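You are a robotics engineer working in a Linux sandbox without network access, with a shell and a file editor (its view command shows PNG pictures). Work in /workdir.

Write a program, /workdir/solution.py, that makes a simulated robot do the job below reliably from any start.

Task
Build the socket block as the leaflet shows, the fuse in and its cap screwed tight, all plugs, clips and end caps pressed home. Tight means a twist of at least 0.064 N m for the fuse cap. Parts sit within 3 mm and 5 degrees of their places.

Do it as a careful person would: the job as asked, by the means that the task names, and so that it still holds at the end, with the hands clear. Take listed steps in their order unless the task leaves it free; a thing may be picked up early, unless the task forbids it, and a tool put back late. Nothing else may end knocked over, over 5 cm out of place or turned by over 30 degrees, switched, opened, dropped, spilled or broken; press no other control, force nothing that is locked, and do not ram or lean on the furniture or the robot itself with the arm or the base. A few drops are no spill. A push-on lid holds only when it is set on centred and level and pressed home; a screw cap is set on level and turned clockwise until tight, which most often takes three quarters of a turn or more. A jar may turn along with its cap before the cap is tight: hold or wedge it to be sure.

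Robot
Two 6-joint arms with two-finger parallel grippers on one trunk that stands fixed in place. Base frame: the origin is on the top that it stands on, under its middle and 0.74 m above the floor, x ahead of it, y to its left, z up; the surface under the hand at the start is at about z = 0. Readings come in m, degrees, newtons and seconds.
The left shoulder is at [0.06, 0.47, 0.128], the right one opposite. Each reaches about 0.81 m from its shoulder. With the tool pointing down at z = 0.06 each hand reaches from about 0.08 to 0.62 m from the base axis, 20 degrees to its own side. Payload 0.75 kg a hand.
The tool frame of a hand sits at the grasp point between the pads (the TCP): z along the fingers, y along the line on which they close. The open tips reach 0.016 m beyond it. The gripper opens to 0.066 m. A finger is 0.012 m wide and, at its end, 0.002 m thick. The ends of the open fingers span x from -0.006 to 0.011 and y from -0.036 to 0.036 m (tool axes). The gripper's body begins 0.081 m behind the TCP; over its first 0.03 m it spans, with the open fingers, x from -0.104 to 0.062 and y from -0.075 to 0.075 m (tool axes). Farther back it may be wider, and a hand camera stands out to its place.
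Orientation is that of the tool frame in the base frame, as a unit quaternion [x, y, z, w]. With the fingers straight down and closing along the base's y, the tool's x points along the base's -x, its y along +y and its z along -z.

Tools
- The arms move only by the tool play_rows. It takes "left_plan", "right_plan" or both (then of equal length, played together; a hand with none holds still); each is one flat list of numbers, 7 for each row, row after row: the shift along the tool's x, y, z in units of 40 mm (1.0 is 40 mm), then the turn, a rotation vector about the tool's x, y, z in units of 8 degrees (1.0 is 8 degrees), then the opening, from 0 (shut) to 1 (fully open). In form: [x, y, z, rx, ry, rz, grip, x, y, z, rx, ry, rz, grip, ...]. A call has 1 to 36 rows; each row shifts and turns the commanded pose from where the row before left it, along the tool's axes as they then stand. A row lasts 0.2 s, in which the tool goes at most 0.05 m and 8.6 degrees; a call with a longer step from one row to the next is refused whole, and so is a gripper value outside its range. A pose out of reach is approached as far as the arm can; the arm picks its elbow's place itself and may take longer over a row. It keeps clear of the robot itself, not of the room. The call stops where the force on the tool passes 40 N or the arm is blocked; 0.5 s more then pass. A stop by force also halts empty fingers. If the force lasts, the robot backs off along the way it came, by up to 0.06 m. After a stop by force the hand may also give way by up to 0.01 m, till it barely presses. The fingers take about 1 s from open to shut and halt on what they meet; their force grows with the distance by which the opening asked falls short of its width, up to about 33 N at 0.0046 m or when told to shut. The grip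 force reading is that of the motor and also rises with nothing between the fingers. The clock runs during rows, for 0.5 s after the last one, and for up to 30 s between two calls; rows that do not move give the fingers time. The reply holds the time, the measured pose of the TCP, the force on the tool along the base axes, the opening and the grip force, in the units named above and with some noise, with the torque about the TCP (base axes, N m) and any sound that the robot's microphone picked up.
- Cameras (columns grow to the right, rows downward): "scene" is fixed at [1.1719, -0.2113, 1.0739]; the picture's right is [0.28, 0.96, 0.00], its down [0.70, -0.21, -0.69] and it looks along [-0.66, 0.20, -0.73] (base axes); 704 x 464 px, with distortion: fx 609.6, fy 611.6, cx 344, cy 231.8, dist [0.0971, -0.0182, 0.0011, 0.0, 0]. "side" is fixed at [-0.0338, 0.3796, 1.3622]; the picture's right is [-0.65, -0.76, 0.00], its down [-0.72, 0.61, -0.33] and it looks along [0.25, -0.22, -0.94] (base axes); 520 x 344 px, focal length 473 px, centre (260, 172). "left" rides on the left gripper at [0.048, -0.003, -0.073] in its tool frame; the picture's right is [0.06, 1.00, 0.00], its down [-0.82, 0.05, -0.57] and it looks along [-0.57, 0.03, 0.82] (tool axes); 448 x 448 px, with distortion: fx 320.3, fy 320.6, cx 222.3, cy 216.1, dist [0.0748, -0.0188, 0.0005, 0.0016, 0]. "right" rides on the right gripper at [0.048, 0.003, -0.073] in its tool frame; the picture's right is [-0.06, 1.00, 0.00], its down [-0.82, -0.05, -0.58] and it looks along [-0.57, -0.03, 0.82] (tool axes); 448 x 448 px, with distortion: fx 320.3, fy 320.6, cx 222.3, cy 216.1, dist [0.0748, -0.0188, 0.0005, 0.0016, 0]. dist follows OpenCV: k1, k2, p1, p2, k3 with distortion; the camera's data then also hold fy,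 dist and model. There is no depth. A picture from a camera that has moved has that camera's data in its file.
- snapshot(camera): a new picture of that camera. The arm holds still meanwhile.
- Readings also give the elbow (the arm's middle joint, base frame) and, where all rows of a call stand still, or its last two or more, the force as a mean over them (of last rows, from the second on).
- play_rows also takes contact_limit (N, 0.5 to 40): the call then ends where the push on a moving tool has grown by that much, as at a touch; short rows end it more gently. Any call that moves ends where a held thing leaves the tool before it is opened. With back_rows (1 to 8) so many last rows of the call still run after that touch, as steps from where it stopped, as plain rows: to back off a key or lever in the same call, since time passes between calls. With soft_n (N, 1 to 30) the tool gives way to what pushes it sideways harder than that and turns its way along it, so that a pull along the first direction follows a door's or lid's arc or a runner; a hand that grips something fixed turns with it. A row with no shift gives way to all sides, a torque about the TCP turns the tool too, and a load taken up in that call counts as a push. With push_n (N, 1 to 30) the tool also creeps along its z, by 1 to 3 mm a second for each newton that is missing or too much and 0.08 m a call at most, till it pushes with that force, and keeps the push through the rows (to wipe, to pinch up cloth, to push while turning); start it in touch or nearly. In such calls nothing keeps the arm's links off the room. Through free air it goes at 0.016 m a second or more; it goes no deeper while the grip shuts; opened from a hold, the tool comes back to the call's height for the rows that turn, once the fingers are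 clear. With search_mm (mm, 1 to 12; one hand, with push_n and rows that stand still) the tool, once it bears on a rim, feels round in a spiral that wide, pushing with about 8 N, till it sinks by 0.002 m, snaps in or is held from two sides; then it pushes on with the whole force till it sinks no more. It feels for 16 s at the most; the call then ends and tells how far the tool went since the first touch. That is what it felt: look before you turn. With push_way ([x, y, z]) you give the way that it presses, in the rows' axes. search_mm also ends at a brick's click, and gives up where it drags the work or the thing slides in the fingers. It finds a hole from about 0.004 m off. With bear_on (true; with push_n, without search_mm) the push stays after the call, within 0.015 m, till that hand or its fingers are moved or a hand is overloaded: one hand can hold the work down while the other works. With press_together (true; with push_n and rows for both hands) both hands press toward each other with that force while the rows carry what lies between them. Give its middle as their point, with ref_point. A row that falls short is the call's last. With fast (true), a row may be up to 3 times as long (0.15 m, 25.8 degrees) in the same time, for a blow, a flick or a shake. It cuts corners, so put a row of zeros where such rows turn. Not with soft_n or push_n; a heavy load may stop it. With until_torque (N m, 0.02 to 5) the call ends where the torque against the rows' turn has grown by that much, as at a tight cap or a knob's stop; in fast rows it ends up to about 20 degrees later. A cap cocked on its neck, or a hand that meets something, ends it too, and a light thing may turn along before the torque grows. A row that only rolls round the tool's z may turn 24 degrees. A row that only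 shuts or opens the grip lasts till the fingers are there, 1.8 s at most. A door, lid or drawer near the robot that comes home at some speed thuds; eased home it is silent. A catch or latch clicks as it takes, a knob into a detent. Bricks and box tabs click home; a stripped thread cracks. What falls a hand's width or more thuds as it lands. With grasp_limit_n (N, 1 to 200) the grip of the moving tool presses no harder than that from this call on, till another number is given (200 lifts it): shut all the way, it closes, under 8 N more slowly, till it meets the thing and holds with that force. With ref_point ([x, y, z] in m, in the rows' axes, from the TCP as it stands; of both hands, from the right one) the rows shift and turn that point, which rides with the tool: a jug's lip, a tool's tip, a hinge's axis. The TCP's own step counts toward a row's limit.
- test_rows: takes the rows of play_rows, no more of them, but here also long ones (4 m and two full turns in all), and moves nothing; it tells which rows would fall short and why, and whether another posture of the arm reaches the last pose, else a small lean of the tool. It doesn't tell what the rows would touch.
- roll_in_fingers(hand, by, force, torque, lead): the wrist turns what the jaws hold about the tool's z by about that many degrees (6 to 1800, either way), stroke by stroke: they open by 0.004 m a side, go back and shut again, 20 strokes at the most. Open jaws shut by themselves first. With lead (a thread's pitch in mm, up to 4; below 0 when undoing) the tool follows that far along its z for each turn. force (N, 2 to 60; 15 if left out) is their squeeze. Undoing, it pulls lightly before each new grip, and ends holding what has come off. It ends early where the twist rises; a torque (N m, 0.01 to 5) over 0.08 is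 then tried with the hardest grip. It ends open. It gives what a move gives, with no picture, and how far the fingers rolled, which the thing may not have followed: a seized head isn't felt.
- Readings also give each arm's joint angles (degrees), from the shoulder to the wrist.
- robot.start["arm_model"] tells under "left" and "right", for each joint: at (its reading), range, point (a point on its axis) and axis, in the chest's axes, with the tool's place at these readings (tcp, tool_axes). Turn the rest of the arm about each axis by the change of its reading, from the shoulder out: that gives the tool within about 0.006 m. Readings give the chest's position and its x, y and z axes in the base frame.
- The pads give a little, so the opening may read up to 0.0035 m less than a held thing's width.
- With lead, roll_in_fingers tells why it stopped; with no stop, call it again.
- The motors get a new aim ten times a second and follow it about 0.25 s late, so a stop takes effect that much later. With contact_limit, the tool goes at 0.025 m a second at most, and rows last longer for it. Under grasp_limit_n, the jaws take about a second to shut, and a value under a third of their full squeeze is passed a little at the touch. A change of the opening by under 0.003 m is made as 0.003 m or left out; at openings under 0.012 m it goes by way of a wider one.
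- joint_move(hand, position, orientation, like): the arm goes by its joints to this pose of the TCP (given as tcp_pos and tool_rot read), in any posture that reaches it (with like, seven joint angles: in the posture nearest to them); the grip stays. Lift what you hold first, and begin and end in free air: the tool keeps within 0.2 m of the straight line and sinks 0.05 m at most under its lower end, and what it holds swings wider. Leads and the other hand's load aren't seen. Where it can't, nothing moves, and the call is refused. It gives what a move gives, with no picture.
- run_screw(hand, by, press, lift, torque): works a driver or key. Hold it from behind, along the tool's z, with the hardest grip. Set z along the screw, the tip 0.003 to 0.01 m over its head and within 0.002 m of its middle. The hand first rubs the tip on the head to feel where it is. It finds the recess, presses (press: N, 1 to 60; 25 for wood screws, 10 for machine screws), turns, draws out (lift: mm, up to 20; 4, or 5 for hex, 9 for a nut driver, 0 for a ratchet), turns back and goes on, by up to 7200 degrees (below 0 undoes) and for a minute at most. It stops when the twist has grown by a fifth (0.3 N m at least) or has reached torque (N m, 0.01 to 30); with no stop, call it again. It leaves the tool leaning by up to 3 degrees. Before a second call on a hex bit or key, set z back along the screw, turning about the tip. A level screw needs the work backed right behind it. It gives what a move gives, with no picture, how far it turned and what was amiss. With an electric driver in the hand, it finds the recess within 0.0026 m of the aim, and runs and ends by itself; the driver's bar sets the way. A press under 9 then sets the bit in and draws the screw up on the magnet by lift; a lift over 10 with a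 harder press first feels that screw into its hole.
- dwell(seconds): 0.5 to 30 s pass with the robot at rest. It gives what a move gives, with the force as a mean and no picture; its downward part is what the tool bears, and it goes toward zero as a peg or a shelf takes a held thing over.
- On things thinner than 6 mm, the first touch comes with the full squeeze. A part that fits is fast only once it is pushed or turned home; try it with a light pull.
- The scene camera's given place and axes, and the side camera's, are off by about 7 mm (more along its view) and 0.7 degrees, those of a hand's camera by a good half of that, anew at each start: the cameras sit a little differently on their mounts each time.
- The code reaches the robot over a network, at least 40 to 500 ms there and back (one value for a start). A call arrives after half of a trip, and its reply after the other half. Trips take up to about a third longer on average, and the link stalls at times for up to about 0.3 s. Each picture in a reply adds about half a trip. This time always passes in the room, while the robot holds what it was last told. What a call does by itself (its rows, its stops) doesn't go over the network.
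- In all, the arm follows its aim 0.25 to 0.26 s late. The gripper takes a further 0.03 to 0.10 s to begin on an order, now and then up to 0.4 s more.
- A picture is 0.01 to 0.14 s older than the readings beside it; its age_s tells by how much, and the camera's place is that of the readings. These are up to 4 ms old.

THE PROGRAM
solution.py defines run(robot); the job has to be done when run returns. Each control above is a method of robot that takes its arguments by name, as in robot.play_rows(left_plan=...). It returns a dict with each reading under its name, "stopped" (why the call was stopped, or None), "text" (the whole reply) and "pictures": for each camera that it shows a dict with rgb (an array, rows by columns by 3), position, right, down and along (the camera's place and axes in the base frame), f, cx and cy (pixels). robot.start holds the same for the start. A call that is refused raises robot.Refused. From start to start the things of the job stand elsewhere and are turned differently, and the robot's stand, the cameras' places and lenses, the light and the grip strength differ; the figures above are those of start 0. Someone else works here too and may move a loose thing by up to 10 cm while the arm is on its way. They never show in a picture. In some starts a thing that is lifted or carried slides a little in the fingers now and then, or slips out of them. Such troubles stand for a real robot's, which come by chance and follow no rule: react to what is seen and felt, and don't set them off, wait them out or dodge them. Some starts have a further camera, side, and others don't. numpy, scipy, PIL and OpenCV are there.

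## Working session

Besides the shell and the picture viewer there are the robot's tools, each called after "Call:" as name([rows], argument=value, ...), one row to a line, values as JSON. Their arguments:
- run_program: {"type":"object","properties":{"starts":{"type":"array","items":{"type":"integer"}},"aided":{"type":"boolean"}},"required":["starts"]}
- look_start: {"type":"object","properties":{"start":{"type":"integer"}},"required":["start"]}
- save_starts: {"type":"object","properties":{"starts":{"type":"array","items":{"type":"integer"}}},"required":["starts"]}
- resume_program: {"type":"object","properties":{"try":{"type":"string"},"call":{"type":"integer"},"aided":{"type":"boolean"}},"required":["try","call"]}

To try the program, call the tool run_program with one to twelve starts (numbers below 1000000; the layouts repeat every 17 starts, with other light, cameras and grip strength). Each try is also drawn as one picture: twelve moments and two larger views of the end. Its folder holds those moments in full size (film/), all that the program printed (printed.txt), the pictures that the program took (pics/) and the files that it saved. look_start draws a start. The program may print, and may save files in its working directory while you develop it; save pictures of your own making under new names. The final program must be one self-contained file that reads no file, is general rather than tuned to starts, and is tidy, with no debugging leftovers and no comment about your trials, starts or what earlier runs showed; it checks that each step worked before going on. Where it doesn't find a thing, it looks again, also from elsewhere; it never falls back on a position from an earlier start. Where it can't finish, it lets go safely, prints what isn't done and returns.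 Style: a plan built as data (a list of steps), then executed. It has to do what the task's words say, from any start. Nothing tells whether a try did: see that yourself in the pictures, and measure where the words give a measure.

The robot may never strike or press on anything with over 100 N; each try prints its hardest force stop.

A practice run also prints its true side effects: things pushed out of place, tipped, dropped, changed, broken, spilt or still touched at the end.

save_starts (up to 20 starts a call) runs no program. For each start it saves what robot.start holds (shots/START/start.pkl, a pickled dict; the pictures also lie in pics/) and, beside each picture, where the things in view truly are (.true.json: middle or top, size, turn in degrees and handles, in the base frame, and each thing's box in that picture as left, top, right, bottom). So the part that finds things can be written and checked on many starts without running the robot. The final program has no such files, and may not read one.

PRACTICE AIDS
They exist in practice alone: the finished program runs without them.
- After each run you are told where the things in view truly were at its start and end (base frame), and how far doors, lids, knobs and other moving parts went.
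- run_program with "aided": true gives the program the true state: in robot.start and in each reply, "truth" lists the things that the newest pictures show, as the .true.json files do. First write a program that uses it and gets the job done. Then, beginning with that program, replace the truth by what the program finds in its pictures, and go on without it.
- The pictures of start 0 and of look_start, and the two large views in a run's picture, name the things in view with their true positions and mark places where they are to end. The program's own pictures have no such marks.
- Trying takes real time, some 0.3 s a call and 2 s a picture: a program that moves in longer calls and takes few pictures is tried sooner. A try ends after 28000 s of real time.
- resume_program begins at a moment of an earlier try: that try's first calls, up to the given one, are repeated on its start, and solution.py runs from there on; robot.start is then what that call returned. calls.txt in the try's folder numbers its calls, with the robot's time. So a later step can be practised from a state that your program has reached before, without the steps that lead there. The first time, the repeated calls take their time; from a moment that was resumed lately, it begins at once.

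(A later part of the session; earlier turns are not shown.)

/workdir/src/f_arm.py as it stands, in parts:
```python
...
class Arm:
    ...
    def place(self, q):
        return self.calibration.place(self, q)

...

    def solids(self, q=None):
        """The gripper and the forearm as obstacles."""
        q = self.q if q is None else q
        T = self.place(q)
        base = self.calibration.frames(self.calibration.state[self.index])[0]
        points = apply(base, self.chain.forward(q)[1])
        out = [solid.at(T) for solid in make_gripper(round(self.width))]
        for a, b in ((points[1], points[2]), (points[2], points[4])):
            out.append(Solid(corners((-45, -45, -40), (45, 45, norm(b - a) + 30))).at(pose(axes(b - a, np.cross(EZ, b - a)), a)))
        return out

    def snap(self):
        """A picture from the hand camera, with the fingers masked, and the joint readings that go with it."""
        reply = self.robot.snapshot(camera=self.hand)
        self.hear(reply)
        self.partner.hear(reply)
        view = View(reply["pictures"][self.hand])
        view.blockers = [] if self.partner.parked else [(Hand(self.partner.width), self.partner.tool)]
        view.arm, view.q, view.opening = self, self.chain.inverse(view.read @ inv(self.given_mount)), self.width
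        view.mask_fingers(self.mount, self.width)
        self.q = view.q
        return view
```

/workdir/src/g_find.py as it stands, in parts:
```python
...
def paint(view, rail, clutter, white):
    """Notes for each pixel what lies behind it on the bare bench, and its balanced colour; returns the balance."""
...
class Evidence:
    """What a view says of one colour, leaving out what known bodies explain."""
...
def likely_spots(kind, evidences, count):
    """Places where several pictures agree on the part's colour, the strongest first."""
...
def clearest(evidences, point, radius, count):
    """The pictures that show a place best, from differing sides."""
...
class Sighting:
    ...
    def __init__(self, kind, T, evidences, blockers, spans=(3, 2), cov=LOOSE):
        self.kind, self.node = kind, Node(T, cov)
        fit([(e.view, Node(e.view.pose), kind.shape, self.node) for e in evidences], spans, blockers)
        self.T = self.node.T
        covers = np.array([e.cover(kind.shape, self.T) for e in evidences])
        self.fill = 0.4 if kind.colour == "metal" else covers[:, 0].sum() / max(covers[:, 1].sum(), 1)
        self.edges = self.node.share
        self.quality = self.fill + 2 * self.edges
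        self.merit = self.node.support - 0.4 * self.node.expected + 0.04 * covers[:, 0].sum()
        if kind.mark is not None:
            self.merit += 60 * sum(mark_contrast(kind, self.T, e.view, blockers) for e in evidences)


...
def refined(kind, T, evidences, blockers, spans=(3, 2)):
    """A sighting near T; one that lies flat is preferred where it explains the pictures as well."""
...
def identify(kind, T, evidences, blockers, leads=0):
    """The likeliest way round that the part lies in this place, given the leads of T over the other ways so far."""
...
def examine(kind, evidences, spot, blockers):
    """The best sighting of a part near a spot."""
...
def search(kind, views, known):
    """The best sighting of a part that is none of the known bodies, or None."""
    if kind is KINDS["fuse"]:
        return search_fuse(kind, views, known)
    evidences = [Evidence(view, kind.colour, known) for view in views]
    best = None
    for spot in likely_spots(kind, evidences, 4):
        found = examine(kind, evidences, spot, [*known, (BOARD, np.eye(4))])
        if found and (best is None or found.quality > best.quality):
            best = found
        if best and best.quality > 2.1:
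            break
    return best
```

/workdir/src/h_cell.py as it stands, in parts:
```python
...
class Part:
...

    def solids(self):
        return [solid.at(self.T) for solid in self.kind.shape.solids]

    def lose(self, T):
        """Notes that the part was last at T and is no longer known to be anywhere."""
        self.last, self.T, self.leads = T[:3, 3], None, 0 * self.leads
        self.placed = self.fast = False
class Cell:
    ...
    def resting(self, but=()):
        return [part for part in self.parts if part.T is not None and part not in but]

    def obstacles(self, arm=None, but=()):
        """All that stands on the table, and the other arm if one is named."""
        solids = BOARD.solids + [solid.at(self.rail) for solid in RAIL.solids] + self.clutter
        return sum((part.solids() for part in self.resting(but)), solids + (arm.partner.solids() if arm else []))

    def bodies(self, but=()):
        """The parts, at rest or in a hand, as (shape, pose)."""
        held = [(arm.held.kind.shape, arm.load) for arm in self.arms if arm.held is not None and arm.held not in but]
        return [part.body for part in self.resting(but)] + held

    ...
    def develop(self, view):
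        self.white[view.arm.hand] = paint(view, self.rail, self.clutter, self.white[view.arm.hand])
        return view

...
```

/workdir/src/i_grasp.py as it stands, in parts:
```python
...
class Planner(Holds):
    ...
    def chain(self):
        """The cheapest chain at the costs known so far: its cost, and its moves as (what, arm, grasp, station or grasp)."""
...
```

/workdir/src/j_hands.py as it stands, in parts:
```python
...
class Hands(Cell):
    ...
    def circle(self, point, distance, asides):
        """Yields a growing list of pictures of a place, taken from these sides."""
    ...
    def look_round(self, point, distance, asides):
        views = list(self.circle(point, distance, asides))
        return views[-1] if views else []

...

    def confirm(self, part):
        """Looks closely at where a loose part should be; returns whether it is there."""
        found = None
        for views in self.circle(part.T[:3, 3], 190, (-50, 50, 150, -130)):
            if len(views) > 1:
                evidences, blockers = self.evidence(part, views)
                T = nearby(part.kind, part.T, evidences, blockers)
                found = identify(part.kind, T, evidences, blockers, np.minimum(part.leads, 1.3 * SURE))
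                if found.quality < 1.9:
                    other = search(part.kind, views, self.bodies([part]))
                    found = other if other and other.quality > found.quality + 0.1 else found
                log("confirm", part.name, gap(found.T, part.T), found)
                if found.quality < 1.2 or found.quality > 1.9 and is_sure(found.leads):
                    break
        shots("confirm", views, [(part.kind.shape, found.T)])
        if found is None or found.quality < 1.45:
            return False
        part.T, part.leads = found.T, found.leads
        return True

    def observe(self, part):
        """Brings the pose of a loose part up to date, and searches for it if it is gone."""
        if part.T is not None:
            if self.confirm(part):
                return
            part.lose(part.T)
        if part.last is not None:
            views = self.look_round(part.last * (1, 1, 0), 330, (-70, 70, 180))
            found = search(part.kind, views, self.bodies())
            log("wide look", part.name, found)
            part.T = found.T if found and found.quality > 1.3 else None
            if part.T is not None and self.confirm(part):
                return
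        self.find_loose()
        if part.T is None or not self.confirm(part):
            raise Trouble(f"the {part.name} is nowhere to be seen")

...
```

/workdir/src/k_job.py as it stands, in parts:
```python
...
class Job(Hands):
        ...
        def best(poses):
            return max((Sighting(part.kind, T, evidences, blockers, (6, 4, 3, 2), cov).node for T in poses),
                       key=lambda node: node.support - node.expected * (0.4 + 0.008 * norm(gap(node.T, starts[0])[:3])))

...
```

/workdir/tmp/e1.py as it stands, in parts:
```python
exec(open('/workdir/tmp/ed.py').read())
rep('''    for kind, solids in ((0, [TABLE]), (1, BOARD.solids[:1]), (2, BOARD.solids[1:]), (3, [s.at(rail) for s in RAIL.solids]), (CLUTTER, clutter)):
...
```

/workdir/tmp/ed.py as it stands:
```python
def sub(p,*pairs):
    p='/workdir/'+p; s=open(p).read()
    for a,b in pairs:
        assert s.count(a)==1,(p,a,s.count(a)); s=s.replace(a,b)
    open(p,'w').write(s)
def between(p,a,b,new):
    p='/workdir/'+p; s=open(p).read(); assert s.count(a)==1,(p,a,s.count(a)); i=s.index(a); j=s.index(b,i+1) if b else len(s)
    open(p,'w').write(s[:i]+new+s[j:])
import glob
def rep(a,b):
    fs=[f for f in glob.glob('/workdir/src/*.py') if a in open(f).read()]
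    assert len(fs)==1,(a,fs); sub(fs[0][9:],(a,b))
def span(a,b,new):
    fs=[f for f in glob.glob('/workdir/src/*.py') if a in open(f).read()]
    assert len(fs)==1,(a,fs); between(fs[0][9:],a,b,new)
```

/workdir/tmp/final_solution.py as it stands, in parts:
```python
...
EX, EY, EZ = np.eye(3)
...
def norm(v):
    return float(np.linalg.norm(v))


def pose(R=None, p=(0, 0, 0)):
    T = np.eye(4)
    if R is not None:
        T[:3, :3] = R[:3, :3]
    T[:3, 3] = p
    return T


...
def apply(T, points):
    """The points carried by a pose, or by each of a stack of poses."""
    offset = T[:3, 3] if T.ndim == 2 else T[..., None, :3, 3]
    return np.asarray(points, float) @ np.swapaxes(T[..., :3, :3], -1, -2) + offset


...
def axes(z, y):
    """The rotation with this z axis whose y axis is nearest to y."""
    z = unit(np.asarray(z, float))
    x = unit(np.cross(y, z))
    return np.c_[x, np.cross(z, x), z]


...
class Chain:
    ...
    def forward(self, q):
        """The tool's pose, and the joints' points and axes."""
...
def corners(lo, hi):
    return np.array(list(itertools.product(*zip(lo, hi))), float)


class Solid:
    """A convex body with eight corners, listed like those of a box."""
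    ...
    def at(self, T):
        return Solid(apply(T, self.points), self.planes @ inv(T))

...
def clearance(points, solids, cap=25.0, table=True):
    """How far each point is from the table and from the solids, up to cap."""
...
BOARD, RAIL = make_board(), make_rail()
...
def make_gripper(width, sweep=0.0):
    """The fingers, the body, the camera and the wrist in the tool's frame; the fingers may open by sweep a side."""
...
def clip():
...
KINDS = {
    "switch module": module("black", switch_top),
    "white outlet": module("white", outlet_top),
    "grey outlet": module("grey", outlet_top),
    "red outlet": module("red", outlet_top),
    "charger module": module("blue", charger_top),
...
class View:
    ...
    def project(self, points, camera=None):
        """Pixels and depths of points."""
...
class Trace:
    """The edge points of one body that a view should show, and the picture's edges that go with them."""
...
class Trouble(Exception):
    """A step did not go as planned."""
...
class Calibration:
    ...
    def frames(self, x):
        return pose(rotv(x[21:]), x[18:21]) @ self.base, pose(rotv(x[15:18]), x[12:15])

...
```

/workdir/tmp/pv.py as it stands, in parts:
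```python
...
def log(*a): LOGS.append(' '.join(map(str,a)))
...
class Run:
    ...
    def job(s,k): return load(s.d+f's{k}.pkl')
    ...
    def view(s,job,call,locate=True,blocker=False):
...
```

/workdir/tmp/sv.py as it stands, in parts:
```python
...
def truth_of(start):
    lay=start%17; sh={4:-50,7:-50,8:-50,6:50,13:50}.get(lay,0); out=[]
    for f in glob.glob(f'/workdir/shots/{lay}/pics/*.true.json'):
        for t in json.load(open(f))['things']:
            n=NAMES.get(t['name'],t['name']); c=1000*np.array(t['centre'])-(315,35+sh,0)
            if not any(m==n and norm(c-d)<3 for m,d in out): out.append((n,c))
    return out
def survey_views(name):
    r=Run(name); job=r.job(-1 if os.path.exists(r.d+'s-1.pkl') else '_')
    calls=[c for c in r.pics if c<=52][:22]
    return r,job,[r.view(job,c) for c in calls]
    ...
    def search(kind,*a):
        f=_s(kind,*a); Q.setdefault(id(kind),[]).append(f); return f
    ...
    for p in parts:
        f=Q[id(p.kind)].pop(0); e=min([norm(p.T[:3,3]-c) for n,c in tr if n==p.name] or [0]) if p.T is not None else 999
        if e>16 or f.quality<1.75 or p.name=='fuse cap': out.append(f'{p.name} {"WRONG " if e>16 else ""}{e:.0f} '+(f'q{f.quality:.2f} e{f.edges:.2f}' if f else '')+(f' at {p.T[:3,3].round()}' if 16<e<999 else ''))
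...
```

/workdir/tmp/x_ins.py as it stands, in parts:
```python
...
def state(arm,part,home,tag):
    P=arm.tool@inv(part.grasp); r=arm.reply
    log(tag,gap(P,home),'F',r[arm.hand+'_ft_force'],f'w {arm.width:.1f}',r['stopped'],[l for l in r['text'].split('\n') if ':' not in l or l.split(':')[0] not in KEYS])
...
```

```bash
cd /workdir && export OMP_NUM_THREADS=1 && cat > tmp/sv2.py <<'EOF'
src=open('/workdir/tmp/sv.py').read().split("if __name__")[0]; exec(src)
_m=mark_contrast
for name in sys.argv[1:]:
    name=os.path.basename(name); r,job,views=survey_views(name); tr=truth_of(int(name.split('start')[1]))
    kind=KINDS['fuse cap']; known=[p.body for p in job.parts[:17] if p.T is not None]
    ev=[Evidence(v,kind.colour,known) for v in views]; c=[c for n,c in tr if n=='fuse cap'][0]
    out=[]
    for mode in (0,1):
        mark_contrast=_m if mode==0 else (lambda *a:0.0)
        f=examine(kind,ev,c,[*known,(BOARD,np.eye(4))]); out.append(f'{f} up {f.T[2,2]:.2f} merit {f.merit:.0f}')
    ch=clearest(ev,c,17,5)
    up=refined(kind,pose(np.eye(3),f.T[:3,3]),ch,known); out.append(f'upright {up} merit {up.merit:.0f}')
    print(name,' | '.join(out),flush=True)
EOF
(python3 tmp/sv2.py runs/030_* > tmp/o1.txt 2>&1 &  python3 tmp/sv2.py  runs/031_* > tmp/o2.txt 2>&1; wait); cat tmp/o1.txt tmp/o2.txt
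```

```text
030_start45 <fill 0.10 edges 0.62/102 q 1.35 lead 19> up -0.02 merit 72 | <fill -0.01 edges 0.92/104 q 1.83 lead 8> up 1.00 merit 53 | upright <fill -0.02 edges 0.92/103 q 1.82 lead 0> merit 51
030_start46 <fill 0.32 edges 0.84/106 q 1.99 lead 20> up 0.03 merit 146 | <fill 0.32 edges 0.84/106 q 1.99 lead 0> up 0.03 merit 92 | upright <fill 0.23 edges 0.72/99 q 1.66 lead 0> merit 67
030_start47 <fill 0.17 edges 0.69/119 q 1.55 lead 3> up -0.11 merit 74 | <fill 0.10 edges 0.89/98 q 1.89 lead 10> up 1.00 merit 63 | upright <fill 0.07 edges 0.89/99 q 1.86 lead 0> merit 59
030_start48 <fill 0.35 edges 0.64/100 q 1.64 lead 17> up 0.02 merit 108 | <fill 0.25 edges 0.92/102 q 2.10 lead 13> up 1.00 merit 91 | upright <fill 0.28 edges 0.92/102 q 2.13 lead 0> merit 94
030_start49 <fill 0.28 edges 0.64/113 q 1.56 lead 19> up -0.02 merit 101 | <fill 0.18 edges 0.93/104 q 2.03 lead 10> up 1.00 merit 82 | upright <fill 0.18 edges 0.93/104 q 2.03 lead 0> merit 82
030_start50 <fill 0.27 edges 0.81/122 q 1.89 lead 20> up -0.00 merit 167 | <fill 0.27 edges 0.81/122 q 1.89 lead 6> up -0.00 merit 95 | upright <fill 0.28 edges 0.71/91 q 1.69 lead 0> merit 74
030_start51 <fill 0.26 edges 0.65/93 q 1.57 lead 0> up -0.28 merit 60 | <fill 0.27 edges 0.61/82 q 1.49 lead 3> up -0.07 merit 54 | upright <fill 0.16 edges 0.90/96 q 1.97 lead 0> merit 73
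030_start52 <fill 0.16 edges 0.66/113 q 1.48 lead 2> up -0.00 merit 87 | <fill 0.12 edges 0.91/98 q 1.95 lead 10> up 1.00 merit 67 | upright <fill 0.10 edges 0.91/98 q 1.93 lead 0> merit 65
031_start53 <fill 0.23 edges 0.65/126 q 1.54 lead 9> up -0.03 merit 100 | <fill 0.14 edges 0.93/105 q 1.99 lead 11> up 1.00 merit 76 | upright <fill 0.13 edges 0.92/105 q 1.98 lead 0> merit 75
031_start54 <fill 0.21 edges 0.68/121 q 1.56 lead 8> up -0.03 merit 98 | <fill 0.14 edges 0.92/99 q 1.97 lead 10> up 1.00 merit 71 | upright <fill 0.12 edges 0.92/98 q 1.96 lead 0> merit 69
031_start55 <fill 0.42 edges 0.84/113 q 2.10 lead 20> up -0.00 merit 164 | <fill 0.42 edges 0.84/113 q 2.10 lead 3> up -0.00 merit 110 | upright <fill 0.37 edges 0.70/95 q 1.77 lead 0> merit 84
031_start56 <fill 0.22 edges 0.68/123 q 1.58 lead 6> up -0.01 merit 100 | <fill 0.15 edges 0.92/98 q 1.98 lead 9> up 1.00 merit 72 | upright <fill 0.12 edges 0.92/98 q 1.95 lead 0> merit 68
031_start57 <fill 0.19 edges 0.65/103 q 1.48 lead 20> up -0.01 merit 88 | <fill 0.10 edges 0.92/102 q 1.94 lead 11> up 1.00 merit 68 | upright <fill 0.09 edges 0.92/102 q 1.94 lead 0> merit 67
031_start58 <fill 0.26 edges 0.83/91 q 1.92 lead 20> up -0.00 merit 106 | <fill 0.36 edges 0.76/87 q 1.87 lead 1> up -0.04 merit 71 | upright <fill 0.21 edges 0.70/79 q 1.62 lead 0> merit 50
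031_start59 <fill 0.18 edges 0.67/98 q 1.53 lead 20> up -0.01 merit 85 | <fill 0.08 edges 0.91/98 q 1.90 lead 8> up 1.00 merit 60 | upright <fill 0.09 edges 0.91/98 q 1.91 lead 0> merit 62
031_start60 <fill 0.14 edges 0.67/116 q 1.48 lead 18> up -0.00 merit 86 | <fill 0.09 edges 0.92/98 q 1.92 lead 10> up 1.00 merit 63 | upright <fill 0.07 edges 0.91/97 q 1.90 lead 0> merit 60
```

```bash
cd /workdir && export OMP_NUM_THREADS=1 && cp -r src old/src9 && cat > tmp/e2.py <<'EOF'
exec(open('/workdir/tmp/ed.py').read())
rep('''        if kind.mark is not None:
            self.merit += 60 * sum(mark_contrast(kind, self.T, e.view, blockers) for e in evidences)
''','''        if kind.mark is not None and (self.edges > 0.72 or not kind.is_round):
            self.merit += 60 * sum(mark_contrast(kind, self.T, e.view, blockers) for e in evidences)
''')
EOF
python3 tmp/e2.py; cat tmp/lib.py | head -20; cat > tmp/sv3.py <<'EOF'
src=open('/workdir/tmp/sv.py').read().split("if __name__")[0]; exec(src)
rows=[]
for name in sys.argv[1:]:
    name=os.path.basename(name); r,job,views=survey_views(name); tr=truth_of(int(name.split('start')[1]))
    kind=KINDS['fuse cap']; known=[p.body for p in job.parts[:17] if p.T is not None]
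    ev=[Evidence(v,kind.colour,known) for v in views]; c=[c for n,c in tr if n=='fuse cap'][0]
    print(name,c,[(n,c) for n,c in tr if n=='end cap'],[p.T[:3,3] for p in job.parts[8:10]])
    for k,spot in enumerate(likely_spots(kind,ev,6)):
        f=examine(kind,ev,spot,[*known,(BOARD,np.eye(4))]); print('  ',spot,f,f.T[:3,3],f'merit {f.merit:.0f}')
        if norm(f.T[:3,3]-c)>20 and f.quality>1.8:
            ims=[]
            for e in (clearest(ev,f.T[:3,3],17,5)*2)[:5]:
                p=e.view.project(f.T[:3,3])[0].astype(int)
                a=cv2.resize(cv2.getRectSubPix(np.uint8(255*(np.clip(e.view.image,0,255)/255)**.6),(101,101),tuple(map(float,p)))[:,:,::-1],None,fx=3,fy=3)
                for sh,T,col in [(kind.shape,f.T,(0,255,0))]+[(s,T,(0,0,255)) for s,T in known]:
                  for q in Trace(e.view,e.view.pose,sh,T).pixels: cv2.circle(a,tuple(int(x) for x in np.round((q-p+50.5)*3-0.5)),1,col,-1)
                ims.append(a)
            rows.append(np.hstack(ims))
cv2.imwrite('/workdir/tmp/a.png',np.vstack(rows))
EOF
python3 tmp/sv3.py 031_start59 031_start60 031_start57
```

```text
import glob,pickle,json,time,sys,os
for f in sorted(glob.glob('/workdir/src/*.py')): exec(compile(open(f).read(),f,'exec'))
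np.set_printoptions(precision=2,suppress=True,linewidth=170)
def draw(view,traces,scale=2,gamma=0.8,crop=None):
    im=(255*(np.clip(view.image,0,255)/255)**gamma).astype(np.uint8)[:,:,::-1]
    im=cv2.resize(im,None,fx=scale,fy=scale,interpolation=cv2.INTER_CUBIC)
    for t in traces:
        for p,o,s in zip(t.pixels,t.offset,t.strength):
            c=(0,255,0) if s>0 and abs(o)<0.8 else (0,255,255) if s>0 and abs(o)<2 else (0,0,255)
            q=(p+0.5)*scale-0.5
            cv2.circle(im,(int(round(q[0]*8)),int(round(q[1]*8))),8 if scale>=2 else 5,c,-1,cv2.LINE_AA,3)
    if crop is not None:
        c,r=crop; im=cv2.getRectSubPix(im,(int(2*r*scale),int(2*r*scale)),(float(c[0]*scale),float(c[1]*scale)))
    return im
def mont(ims,nc,name='tmp/a.png',labels=None):
    ims=[np.ascontiguousarray(i) for i in ims]
    if labels is not None:
        for i,s in zip(ims,labels): cv2.putText(i,str(s),(4,16),0,0.5,(255,0,255),2)
    while len(ims)%nc: ims.append(ims[0]*0)
    cv2.imwrite('/workdir/'+name,np.vstack([np.hstack(ims[i:i+nc]) for i in range(0,len(ims),nc)]))
031_start59 [ 125. -398.   20.] [('end cap', array([-138.,  259.,   14.])), ('end cap', array([ 55., 225.,  19.]))] [array([-137.37,  255.4 ,   14.75]), array([ 55.08, 228.23,  19.01])]
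   [ 124. -400.   18.] <fill 0.09 edges 0.91/98 q 1.91 lead 7> [ 124.89 -398.1    19.21] merit 62
   [-212.  392.    8.] <fill 0.23 edges 0.45/110 q 1.14 lead 9> [-215.2   395.8     7.02] merit 45
   [-196.  400.   18.] <fill 0.25 edges 0.30/88 q 0.85 lead 2> [-206.84  396.66   15.66] merit 33
   [-180.  412.   75.] <fill 0.14 edges 0.20/99 q 0.54 lead 1> [-190.97  409.21   68.68] merit 4Traceback (most recent call last):
  File "/workdir/tmp/sv3.py", line 9, in <module>
    f=examine(kind,ev,spot,[*known,(BOARD,np.eye(4))]); print('  ',spot,f,f.T[:3,3],f'merit {f.merit:.0f}')
                                                                          ^^^
AttributeError: 'NoneType' object has no attribute 'T'
```

View /workdir/tmp/a.png

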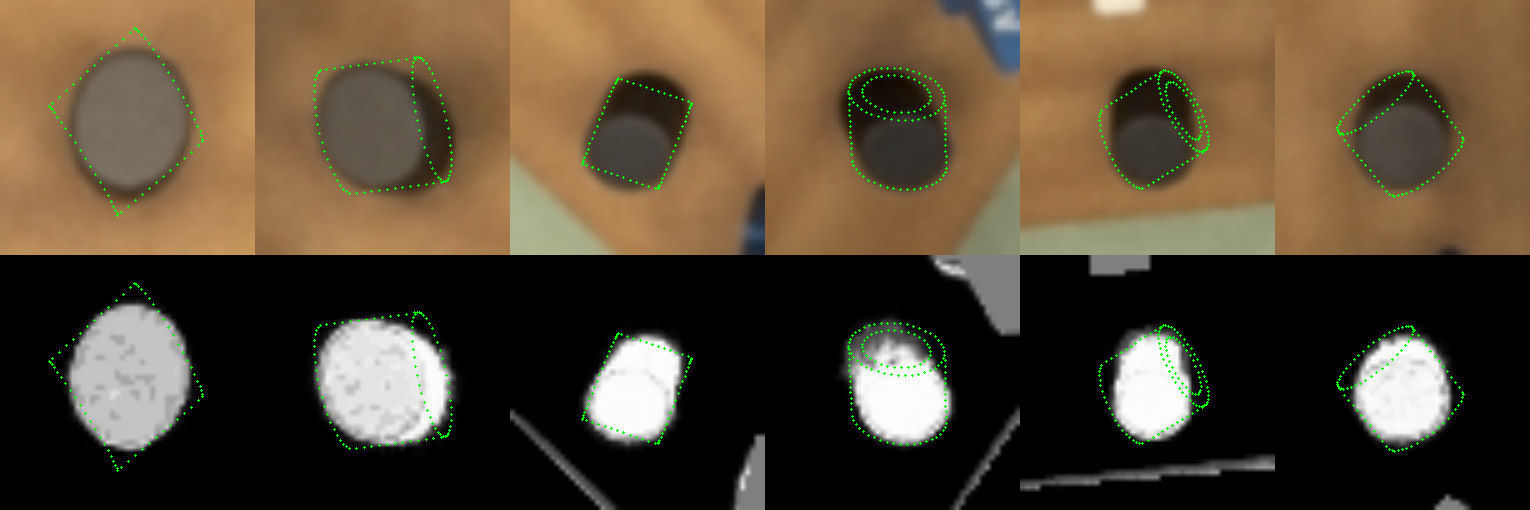

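```bash
cd /workdir && grep -n "def clearance" -A22 src/b_shape.py; grep -n "find_all\|search(\|likely_spots\|SEARCH\|\.spots" src/*.py | grep -v "^src/d_view"; grep -n "def find_base" -A25 src/e_calib.py | head -40
```

```text
30:def clearance(points, solids, cap=25.0, table=True):
31-    """How far each point is from the table and from the solids, up to cap."""
32-    flat = points.reshape(-1, 3)
33-    order = np.argsort(flat[:, 2])
34-    flat = flat[order]
35-    x, y, z = flat.T.copy()
36-    best = np.minimum(z, cap) if table else np.full(len(z), float(cap))
37-    lo, hi = flat.min(0) - cap, flat.max(0) + cap
38-    for s in solids:
39-        if (s.lo < hi).all() and (s.hi > lo).all():
40-            a, b = np.searchsorted(z, (s.lo[2] - cap, s.hi[2] + cap))
41-            near = a + np.flatnonzero((x[a:b] > s.lo[0] - cap) & (x[a:b] < s.hi[0] + cap)
42-                                      & (y[a:b] > s.lo[1] - cap) & (y[a:b] < s.hi[1] + cap))
43-            best[near] = np.minimum(best[near], (s.planes[:, :3] @ flat[near].T + s.planes[:, 3:]).max(0))
44-    out = np.empty(len(best))
45-    out[order] = best
46-    return out.reshape(points.shape[:-1])
47-
48-
49-class Shape:
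50-    """Points along the edges of a rigid thing, and the blocks that make it opaque, in its own frame."""
51-
52-    def __init__(self, spacing=2.0):
src/g_find.py:131:SEARCH = np.stack(np.meshgrid(np.arange(-280, 330, 4.0), np.arange(-540, 552, 4.0), (8, 18, 30, 46, 75), indexing="ij"), -1)
src/g_find.py:134:def likely_spots(kind, evidences, count):
src/g_find.py:136:    total, weight = np.zeros(SEARCH.shape[:3], np.float32), np.zeros(SEARCH.shape[:3], np.float32)
src/g_find.py:139:        if e.view.spots is None:
src/g_find.py:140:            pixels, depth = e.view.project(SEARCH)
src/g_find.py:143:            e.view.spots = index.astype(np.int32), pixels.reshape(-1, 2)[index].astype(np.float32), usual
src/g_find.py:144:        index, pixels, depth = e.view.spots
src/g_find.py:156:        spots.append(SEARCH[i, j, merit[i, j].argmax()])
src/g_find.py:381:def search(kind, views, known):
src/g_find.py:387:    for spot in likely_spots(kind, evidences, 4):
src/h_cell.py:229:    def find_all(self, parts, views):
src/h_cell.py:231:            found = search(part.kind, views, self.bodies())
src/j_hands.py:52:                    other = search(part.kind, views, self.bodies([part]))
src/j_hands.py:71:            found = search(part.kind, views, self.bodies())
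src/j_hands.py:85:        self.find_all(loose, self.survey())
src/k_job.py:165:                self.find_all(missing, self.survey())
94:def find_base(view):
95-    """The base frame's pose in the board's frame, from the scene camera's picture."""
96-    guesses, maps = [], edge_maps(view, 16)
97-    for x, y, yaw in itertools.product(range(250, 400, 45), range(-120, 200, 40), (-6, -3, 0, 3, 6)):
98-        camera = inv(shift(x, y) @ turn(EZ, yaw)) @ view.read
99-        traces = [Trace(view, camera, shape, np.eye(4)) for shape in (BOARD, RAIL)]
100-        for merit, offset in best_shifts(maps, traces, 16):
101-            view.pose = camera
102-            middle = view.project(np.zeros((1, 3)))[0]
103-            guesses.append((merit, shift(*-view.at_height(middle + offset, 0)[0]) @ camera))
104-    tries = []
105-    for _, camera in sorted(guesses, key=lambda g: -g[0])[:8]:
106-        cov = carried(spread(20, 20, 1, 0.1, 0.1, 3), np.zeros(3), camera[:3, 3]) + spread(8, 8, 8, 0.7, 0.7, 0.7)
107-        tries.append(Node(camera, cov))
108-        fit([(view, tries[-1], shape, Node(np.eye(4))) for shape in (BOARD, RAIL)], (8, 6, 4, 3, 2))
109-    view.pose = max(tries, key=lambda n: n.support).T
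110-    board = view.read @ inv(view.pose)
111-    x, y, _ = board[:3, 3]
112-    return inv(shift(x, y) @ turn(EZ, heading(board[:3, 0])))
```

```bash
cd /workdir && export OMP_NUM_THREADS=1 && grep -n "def project" -A12 src/d_view.py; grep -n "\.solids(q\|\.solids(self.q\|solids(" src/*.py | grep -v "part.solids\|def "; cat > tmp/e3.py <<'EOF'
exec(open('/workdir/tmp/ed.py').read())
span('''    def solids(self, q=None):
        """The gripper and the forearm as obstacles."""''','''    def snap(self):''','''    def links(self, q):
        """Blocks round the upper arm and the forearm."""
        base = self.calibration.frames(self.calibration.state[self.index])[0]
        points = apply(base, self.chain.forward(q)[1])
        return [Solid(corners((-45, -45, -40), (45, 45, norm(b - a) + 30))).at(pose(axes(b - a, np.cross(EZ, b - a)), a))
                for a, b in (points[[1, 2]], points[[2, 4]])]

    def solids(self, q=None):
        """The gripper and the links as obstacles."""
        q = self.q if q is None else q
        T = self.place(q)
        return [solid.at(T) for solid in make_gripper(round(self.width))] + self.links(q)

''')
rep('''        self.white[view.arm.hand] = paint(view, self.rail, self.clutter, self.white[view.arm.hand])
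''','''        upper_arms = [arm.links(view.q if arm is view.arm else arm.q)[0] for arm in self.arms]
        self.white[view.arm.hand] = paint(view, self.rail, self.clutter + upper_arms, self.white[view.arm.hand])
''')
span('''    def find_all(self, parts, views):''',None,'''    def seek(self, part, views):
        found = search(part.kind, views, self.bodies([part]))
        part.T = found.T if found and found.quality > 1.3 else None

    def find_all(self, parts, views):
        """Seeks each part, and fits it anew once its neighbours are known; one that lies inside another is sought again."""
        for part in parts:
            self.seek(part, views)
        for k, part in enumerate(parts):
            others = [solid for other in self.resting(parts[k:]) for solid in other.solids()]
            if part.T is None or clearance(part.T[None, :3, 3], others)[0] < 0.5 * part.kind.half.min():
                self.seek(part, views)
            if part.T is not None:
                known = self.bodies([part])
                evidences = clearest([Evidence(view, part.kind.colour, known) for view in views], part.T[:3, 3], norm(part.kind.half), 8)
                part.T = identify(part.kind, part.T, evidences, [*known, (BOARD, np.eye(4))]).T
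''')
rep('''            views = self.look_round(part.last * (1, 1, 0), 330, (-70, 70, 180))
            found = search(part.kind, views, self.bodies())
            log("wide look", part.name, found)
            part.T = found.T if found and found.quality > 1.3 else None
''','''            self.seek(part, self.look_round(part.last * (1, 1, 0), 330, (-70, 70, 180)))
            log("wide look", part.name, part.T is not None)
''')
rep('''    def confirm(self, part):
        """Looks closely at where a loose part should be; returns whether it is there."""''','''    def confirm(self, part, edges=0.65):
        """Looks closely at where a loose part should be; returns whether it is there, with that share of its edges if in doubt."""''')
rep('''        if found is None or found.quality < 1.45:
''','''        if found is None or found.quality < (1.45 if found.edges > edges else 1.9):
''')
rep('''        if part.T is None or not self.confirm(part):
            raise Trouble(f"the {part.name} is nowhere''','''        if part.T is None or not self.confirm(part, 0.4):
            raise Trouble(f"the {part.name} is nowhere''')
s=open('/workdir/tmp/sv.py').read().replace("f=Q[id(p.kind)].pop(0);","f=min([f for f in Q[id(p.kind)] if f],key=lambda f:norm(f.T[:3,3]-(p.T[:3,3] if p.T is not None else 0)));")
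open('/workdir/tmp/sv.py','w').write(s)
EOF
python3 tmp/e3.py; grep -n "def solids" -B0 -A3 src/f_arm.py; grep -n "solids(" src/i_grasp.py
(python3 tmp/sv.py runs/029_* runs/030_start4[5-8] > tmp/o1.txt 2>&1 &  python3 tmp/sv.py runs/030_start49 runs/030_start5* runs/031_* > tmp/o2.txt 2>&1; wait); cat tmp/o1.txt tmp/o2.txt
```

```text
21:    def project(self, points, camera=None):
22-        """Pixels and depths of points."""
23-        camera = self.pose if camera is None else camera
24-        local = (points - camera[:3, 3]) @ camera[:3, :3]
25-        depth = np.maximum(local[..., 2], 1.0)
26-        x, y = local[..., 0] / depth, local[..., 1] / depth
27-        k1, k2, p1, p2 = self.dist[:4]
28-        r2 = np.minimum(x * x + y * y, 1.5)
29-        k = 1 + r2 * (k1 + k2 * r2)
30-        xy = np.clip(x * y, -1, 1)
31-        u = x * k + 2 * p1 * xy + p2 * (r2 + 2 * np.minimum(x * x, 1.5))
32-        v = y * k + 2 * p2 * xy + p1 * (r2 + 2 * np.minimum(y * y, 1.5))
33-        return np.stack([u, v], -1) * self.f + self.centre, depth
src/i_grasp.py:107:            links = holder.solids(own[k])[-2:]
src/k_job.py:430:        rise = LIPS + 9.5 - min(solid.lo[2] for solid in arm.solids())
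217:    def solids(self, q=None):
218-        """The gripper and the links as obstacles."""
219-        q = self.q if q is None else q
220-        T = self.place(q)
107:            links = holder.solids(own[k])[-2:]
029_start37 24s fuse cap 1 q1.99 e0.93
029_start38 27s fuse cap 1 q1.91 e0.83
029_start39 24s fuse cap 1 q1.85 e0.89
029_start40 24s fuse cap 1 q1.99 e0.93
029_start41 22s fuse cap 1 q1.97 e0.85
029_start42 24s white stick 0 q1.58 e0.56 | fuse cap 1 q1.60 e0.65
029_start43 26s fuse cap WRONG 689 q2.20 e0.72 at [-65. 309.  17.]
029_start44 21s fuse cap 1 q1.98 e0.91
030_start45 23s fuse cap 1 q1.83 e0.92
030_start46 21s fuse cap 1 q1.84 e0.84
030_start47 23s fuse cap 1 q1.89 e0.89
030_start48 22s fuse cap 1 q2.10 e0.92
030_start49 24s fuse cap 1 q2.03 e0.93
030_start50 28s plug timer WRONG 999 q1.19 e0.52 | fuse cap 1 q1.89 e0.81
030_start51 26s fuse cap 1 q1.69 e0.72
030_start52 25s fuse cap 1 q1.94 e0.91
031_start53 23s fuse cap 1 q1.99 e0.93
031_start54 20s fuse cap 1 q1.97 e0.92
031_start55 22s fuse cap 1 q2.10 e0.84
031_start56 22s fuse cap 1 q1.97 e0.92
031_start57 21s fuse cap 1 q1.94 e0.92
031_start58 21s fuse cap 0 q1.92 e0.83
031_start59 28s white outlet 0 q1.65 e0.64 | fuse cap 1 q1.91 e0.91
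031_start60 20s fuse cap WRONG 688 q2.22 e0.74 at [-65. 308.  17.]
```

```bash
cd /workdir && export OMP_NUM_THREADS=1 && sed -i 's/links = holder.solids(own\[k\])\[-2:\]/links = holder.links(own[k])/' src/i_grasp.py && python3 - <<'EOF'
exec(open('/workdir/tmp/ed.py').read())
span('''    def solids(self, q=None):''','''    def snap(self):''','''    def solids(self):
        """The gripper and the links as obstacles."""
        T = self.tool
        return [solid.at(T) for solid in make_gripper(round(self.width))] + self.links(self.q)

''')
s=open('/workdir/tmp/sv3.py').read().replace("f=examine(kind,ev,spot,[*known,(BOARD,np.eye(4))]); print","f=examine(kind,ev,spot,[*known,(BOARD,np.eye(4))])\n        if f is None: continue\n        print")
open('/workdir/tmp/sv3.py','w').write(s)
EOF
python3 tmp/sv3.py 031_start60 029_start43; grep -a "end cap" runs/031_start60/log.txt | grep -a "confirm\|plan\|TROU" | cut -c1-150
```

```text
031_start60 [ 156. -344.   20.] [('end cap', array([-74., 296.,  22.])), ('end cap', array([113., 234.,  19.]))] [array([-73.96, 298.98,  22.32]), array([116.34, 234.08,  19.03])]
   [ 156. -344.   18.] <fill 0.09 edges 0.92/97 q 1.93 lead 10> [ 156.24 -344.09   19.22] merit 63
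   [-64. 312.   8.] <fill 0.74 edges 0.74/23 q 2.22 lead 2> [-64.81 307.92  17.28] merit 12
   [-196. -416.   75.] <fill 0.09 edges 0.47/83 q 1.02 lead 0> [-202.2  -418.49   67.77] merit 17
   [-212. -412.   18.] <fill 0.10 edges 0.45/91 q 0.99 lead 1> [-214.23 -414.98   10.45] merit 20
029_start43 [ 156. -344.   20.] [('end cap', array([-74., 296.,  22.])), ('end cap', array([113., 234.,  19.]))] [array([-73.99, 298.99,  22.13]), array([116.37, 234.07,  19.04])]
   [ 156. -344.   18.] <fill 0.10 edges 0.91/97 q 1.92 lead 9> [ 156.16 -344.26   19.22] merit 63
   [-212.  344.    8.] <fill 0.18 edges 0.53/86 q 1.24 lead 4> [-215.76  346.1     5.15] merit 33
   [-200.  356.    8.] <fill 0.21 edges 0.46/94 q 1.13 lead 8> [-210.74  349.87    6.07] merit 34
   [-64. 312.   8.] <fill 0.74 edges 0.77/25 q 2.27 lead 0> [-65.13 308.47  16.84] merit 14
   [-188.  368.   75.] <fill 0.12 edges 0.32/101 q 0.76 lead 4> [-196.63  366.07   67.17] merit 12
[55] confirm end cap [ 0.06 -0.07 -0.02 -0.   -0.   -0.02] <fill 0.86 edges 0.87/178 q 2.60 lead 20>
[55] plan end cap [('pick', 'left', 0), ('put', 'left', 0), ('pick', 'right', 0), ('pass', 'right', 42), ('fit', 'left', 0)]
[63] plan end cap [('put', 'left', 0), ('pick', 'right', 0), ('pass', 'right', 37), ('fit', 'left', 0)]
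[76] confirm end cap [ 0.01 -0.11  0.05 -0.    0.   -0.13] <fill 0.73 edges 0.85/159 q 2.43 lead 20>
[76] plan end cap [('pick', 'right', 0), ('pass', 'right', 37), ('fit', 'left', 0)]
[85] plan end cap [('pass', 'right', 37), ('fit', 'left', 0)]
[99] plan end cap [('fit', 'left', 0)]
[526] confirm end cap [-0.29  0.64 -0.6  -1.32  0.69  0.56] <fill 0.79 edges 0.91/166 q 2.60 lead 20>
[526] plan end cap [('pick', 'left', 8), ('pass', 'left', 36), ('fit', 'right', 0)]
[535] plan end cap [('pass', 'left', 36), ('fit', 'right', 0)]
[547] plan end cap [('fit', 'right', 0)]
```

View /workdir/tmp/a.png

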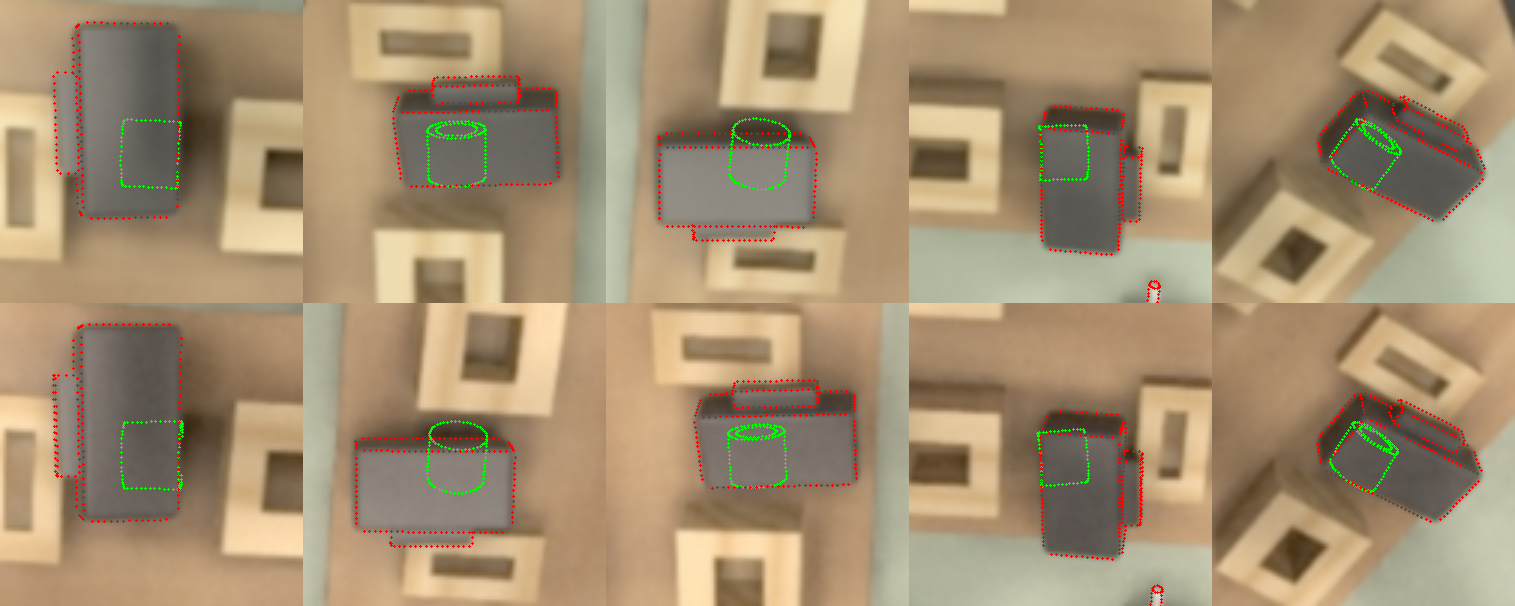

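```bash
cd /workdir && export OMP_NUM_THREADS=1 && python3 - <<'EOF'
exec(open('/workdir/tmp/ed.py').read())
rep('''def search(kind, views, known):
''','''def intrudes(kind, T, known):
    """Whether a part at this pose would lie well inside one of the known bodies."""
    solids = [solid.at(P) for shape, P in known for solid in shape.solids]
    return clearance(T[None, :3, 3], solids, table=False)[0] < 0.4 * kind.half.min()


def search(kind, views, known):
''')
rep('''        if found and (best is None or found.quality > best.quality):
''','''        if found and (best is None or found.quality > best.quality) and not intrudes(kind, found.T, known):
''')
rep('''            others = [solid for other in self.resting(parts[k:]) for solid in other.solids()]
            if part.T is None or clearance(part.T[None, :3, 3], others)[0] < 0.5 * part.kind.half.min():
''','''            if part.T is None or part.name != "fuse" and intrudes(part.kind, part.T, self.bodies(parts[k:])):
''')
EOF
(python3 tmp/sv.py runs/029_* runs/030_start4[5-8] > tmp/o1.txt 2>&1 &  python3 tmp/sv.py runs/030_start49 runs/030_start5* runs/031_* > tmp/o2.txt 2>&1; wait); cat tmp/o1.txt tmp/o2.txt; grep -n "def module" -A16 src/c_models.py; grep -n "def plug\b\|def plug(" -A10 src/c_models.py; sed -n 186,204p src/c_models.py
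```

```text
029_start37 22s fuse cap 1 q1.99 e0.93
029_start38 26s fuse cap 1 q1.91 e0.83
029_start39 24s fuse cap 1 q1.85 e0.89
029_start40 24s fuse cap 1 q1.99 e0.93
029_start41 23s fuse cap 1 q1.97 e0.85
029_start42 24s white stick 0 q1.58 e0.56 | fuse cap 1 q1.60 e0.65
029_start43 23s fuse cap 1 q1.92 e0.91
029_start44 20s fuse cap 1 q1.98 e0.91
030_start45 26s fuse cap 1 q1.83 e0.92
030_start46 23s fuse cap 1 q1.84 e0.84
030_start47 23s fuse cap 1 q1.89 e0.89
030_start48 23s fuse cap 1 q2.10 e0.92
030_start49 21s fuse cap 1 q2.03 e0.93
030_start50 27s plug timer WRONG 999 q1.19 e0.52 | fuse cap 1 q1.89 e0.81
030_start51 25s fuse cap 1 q1.69 e0.72
030_start52 26s fuse cap 1 q1.94 e0.91
031_start53 24s fuse cap 1 q1.99 e0.93
031_start54 22s fuse cap 1 q1.97 e0.92
031_start55 22s fuse cap 1 q2.10 e0.84
031_start56 23s fuse cap 1 q1.97 e0.92
031_start57 23s fuse cap 1 q1.94 e0.92
031_start58 22s fuse cap 0 q1.92 e0.83
031_start59 29s white outlet 0 q1.65 e0.64 | fuse cap 1 q1.91 e0.91
031_start60 20s fuse cap 1 q1.93 e0.92
127:def module(colour, dress):
128-    shape = Shape().box((-24.7, -20.8, -10), (24.7, 20.8, 20), foot=0).box((-24.5, -24.8, -20), (24.5, 24.8, -10), foot=0.5)
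129-    label = np.array([(x, y, 20) for x in range(-14, 15, 2) for y in (-17.5, -16)], float)
130-    return Kind(colour, (24.7, 20.8, 20), dress(shape), stands=True, mark=lopsided(label * (1, -1, 1) if colour == "white" else label))
131-
132-
133-def outlet_top(shape):
134-    return shape.rect(-7.9, -0.4, -7.6, -5, 20).rect(-7.9, -0.4, 5, 7.6, 20).circle(7.85, 0, 20, 2.9)
135-
136-
137-def switch_top(shape):
138-    return shape.box((-20.8, -10.9, 20), (-8.1, 10.9, 23.6)).rod(10.2, 0, 20, 25.2, 6.6).circle(10.2, 0, 25.2, 3.35)
139-
140-
141-def charger_top(shape):
142-    return shape.rect(-14.8, -9.2, -6.8, 6.8, 20).rect(9.2, 14.8, -6.8, 6.8, 20)
143-
153:def plug(colour, half, radius, dial=0.0, mark=None):
154-    shape, foot = body(half, radius), -half[2]
155-    for x in (-6.35, 6.35):
156-        shape.box((x - 0.75, 0.8, foot - 15.8), (x + 0.75, 6.9, foot), weight=0.5)
157-    shape.rod(0, -7.6, foot - 19.5, foot, 2.2, 0.7, (1, 0))
158-    if dial:
159-        shape.rod(0, 0, half[2], half[2] + 3.7, dial)
160-    return Kind(colour, half, shape, tip=19.5, mark=mark)
161-
162-
163-def tongued(colour, half, radius, tongue, nose=0.0):
    "switch module": module("black", switch_top),
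    "white outlet": module("white", outlet_top),
    "grey outlet": module("grey", outlet_top),
    "red outlet": module("red", outlet_top),
    "charger module": module("blue", charger_top),
    "data module": module("green", data_top),
    "end cap": tongued("black", (9, 28.8, 15.9), 2.6, (3.5, 14.9, 6.9)),
    "outlet tester": plug("yellow", (17.9, 16.1, 21), 3.4, mark=lopsided(np.array([(10, -1.5, 21), (10, 1.5, 21)]))),
    "plug timer": plug("cream", (21.1, 19.8, 17.1), 4.7, 13.7),
    "phone charger": plug("black", (15.9, 14.8, 18.8), 2.9),
    "white stick": tongued("white", (12.7, 5.2, 22.7), 1, (7, 1.8, 9), 0.3),
    "purple stick": tongued("purple", (8.95, 4.55, 20), 2, (6, 2, 8.6), 0.6),
    "pink stick": tongued("pink", (11.8, 4.8, 16.8), 1, (6, 2.1, 8.6), 0.6),
    "teal stick": tongued("teal", (10.8, 7.75, 18.6), 1, (5.9, 3.9, 11.3), 1.4),
    "clip": clip(),
    "fuse cap": fuse_cap(),
    "fuse": Kind("metal", (3, 3, 16), Shape(1.5).rod(0, 0, -16, 16, 3).band(-9.8, 3).band(9.8, 3), [rot(EX, 180)], 21.2, is_round=True),
}
```

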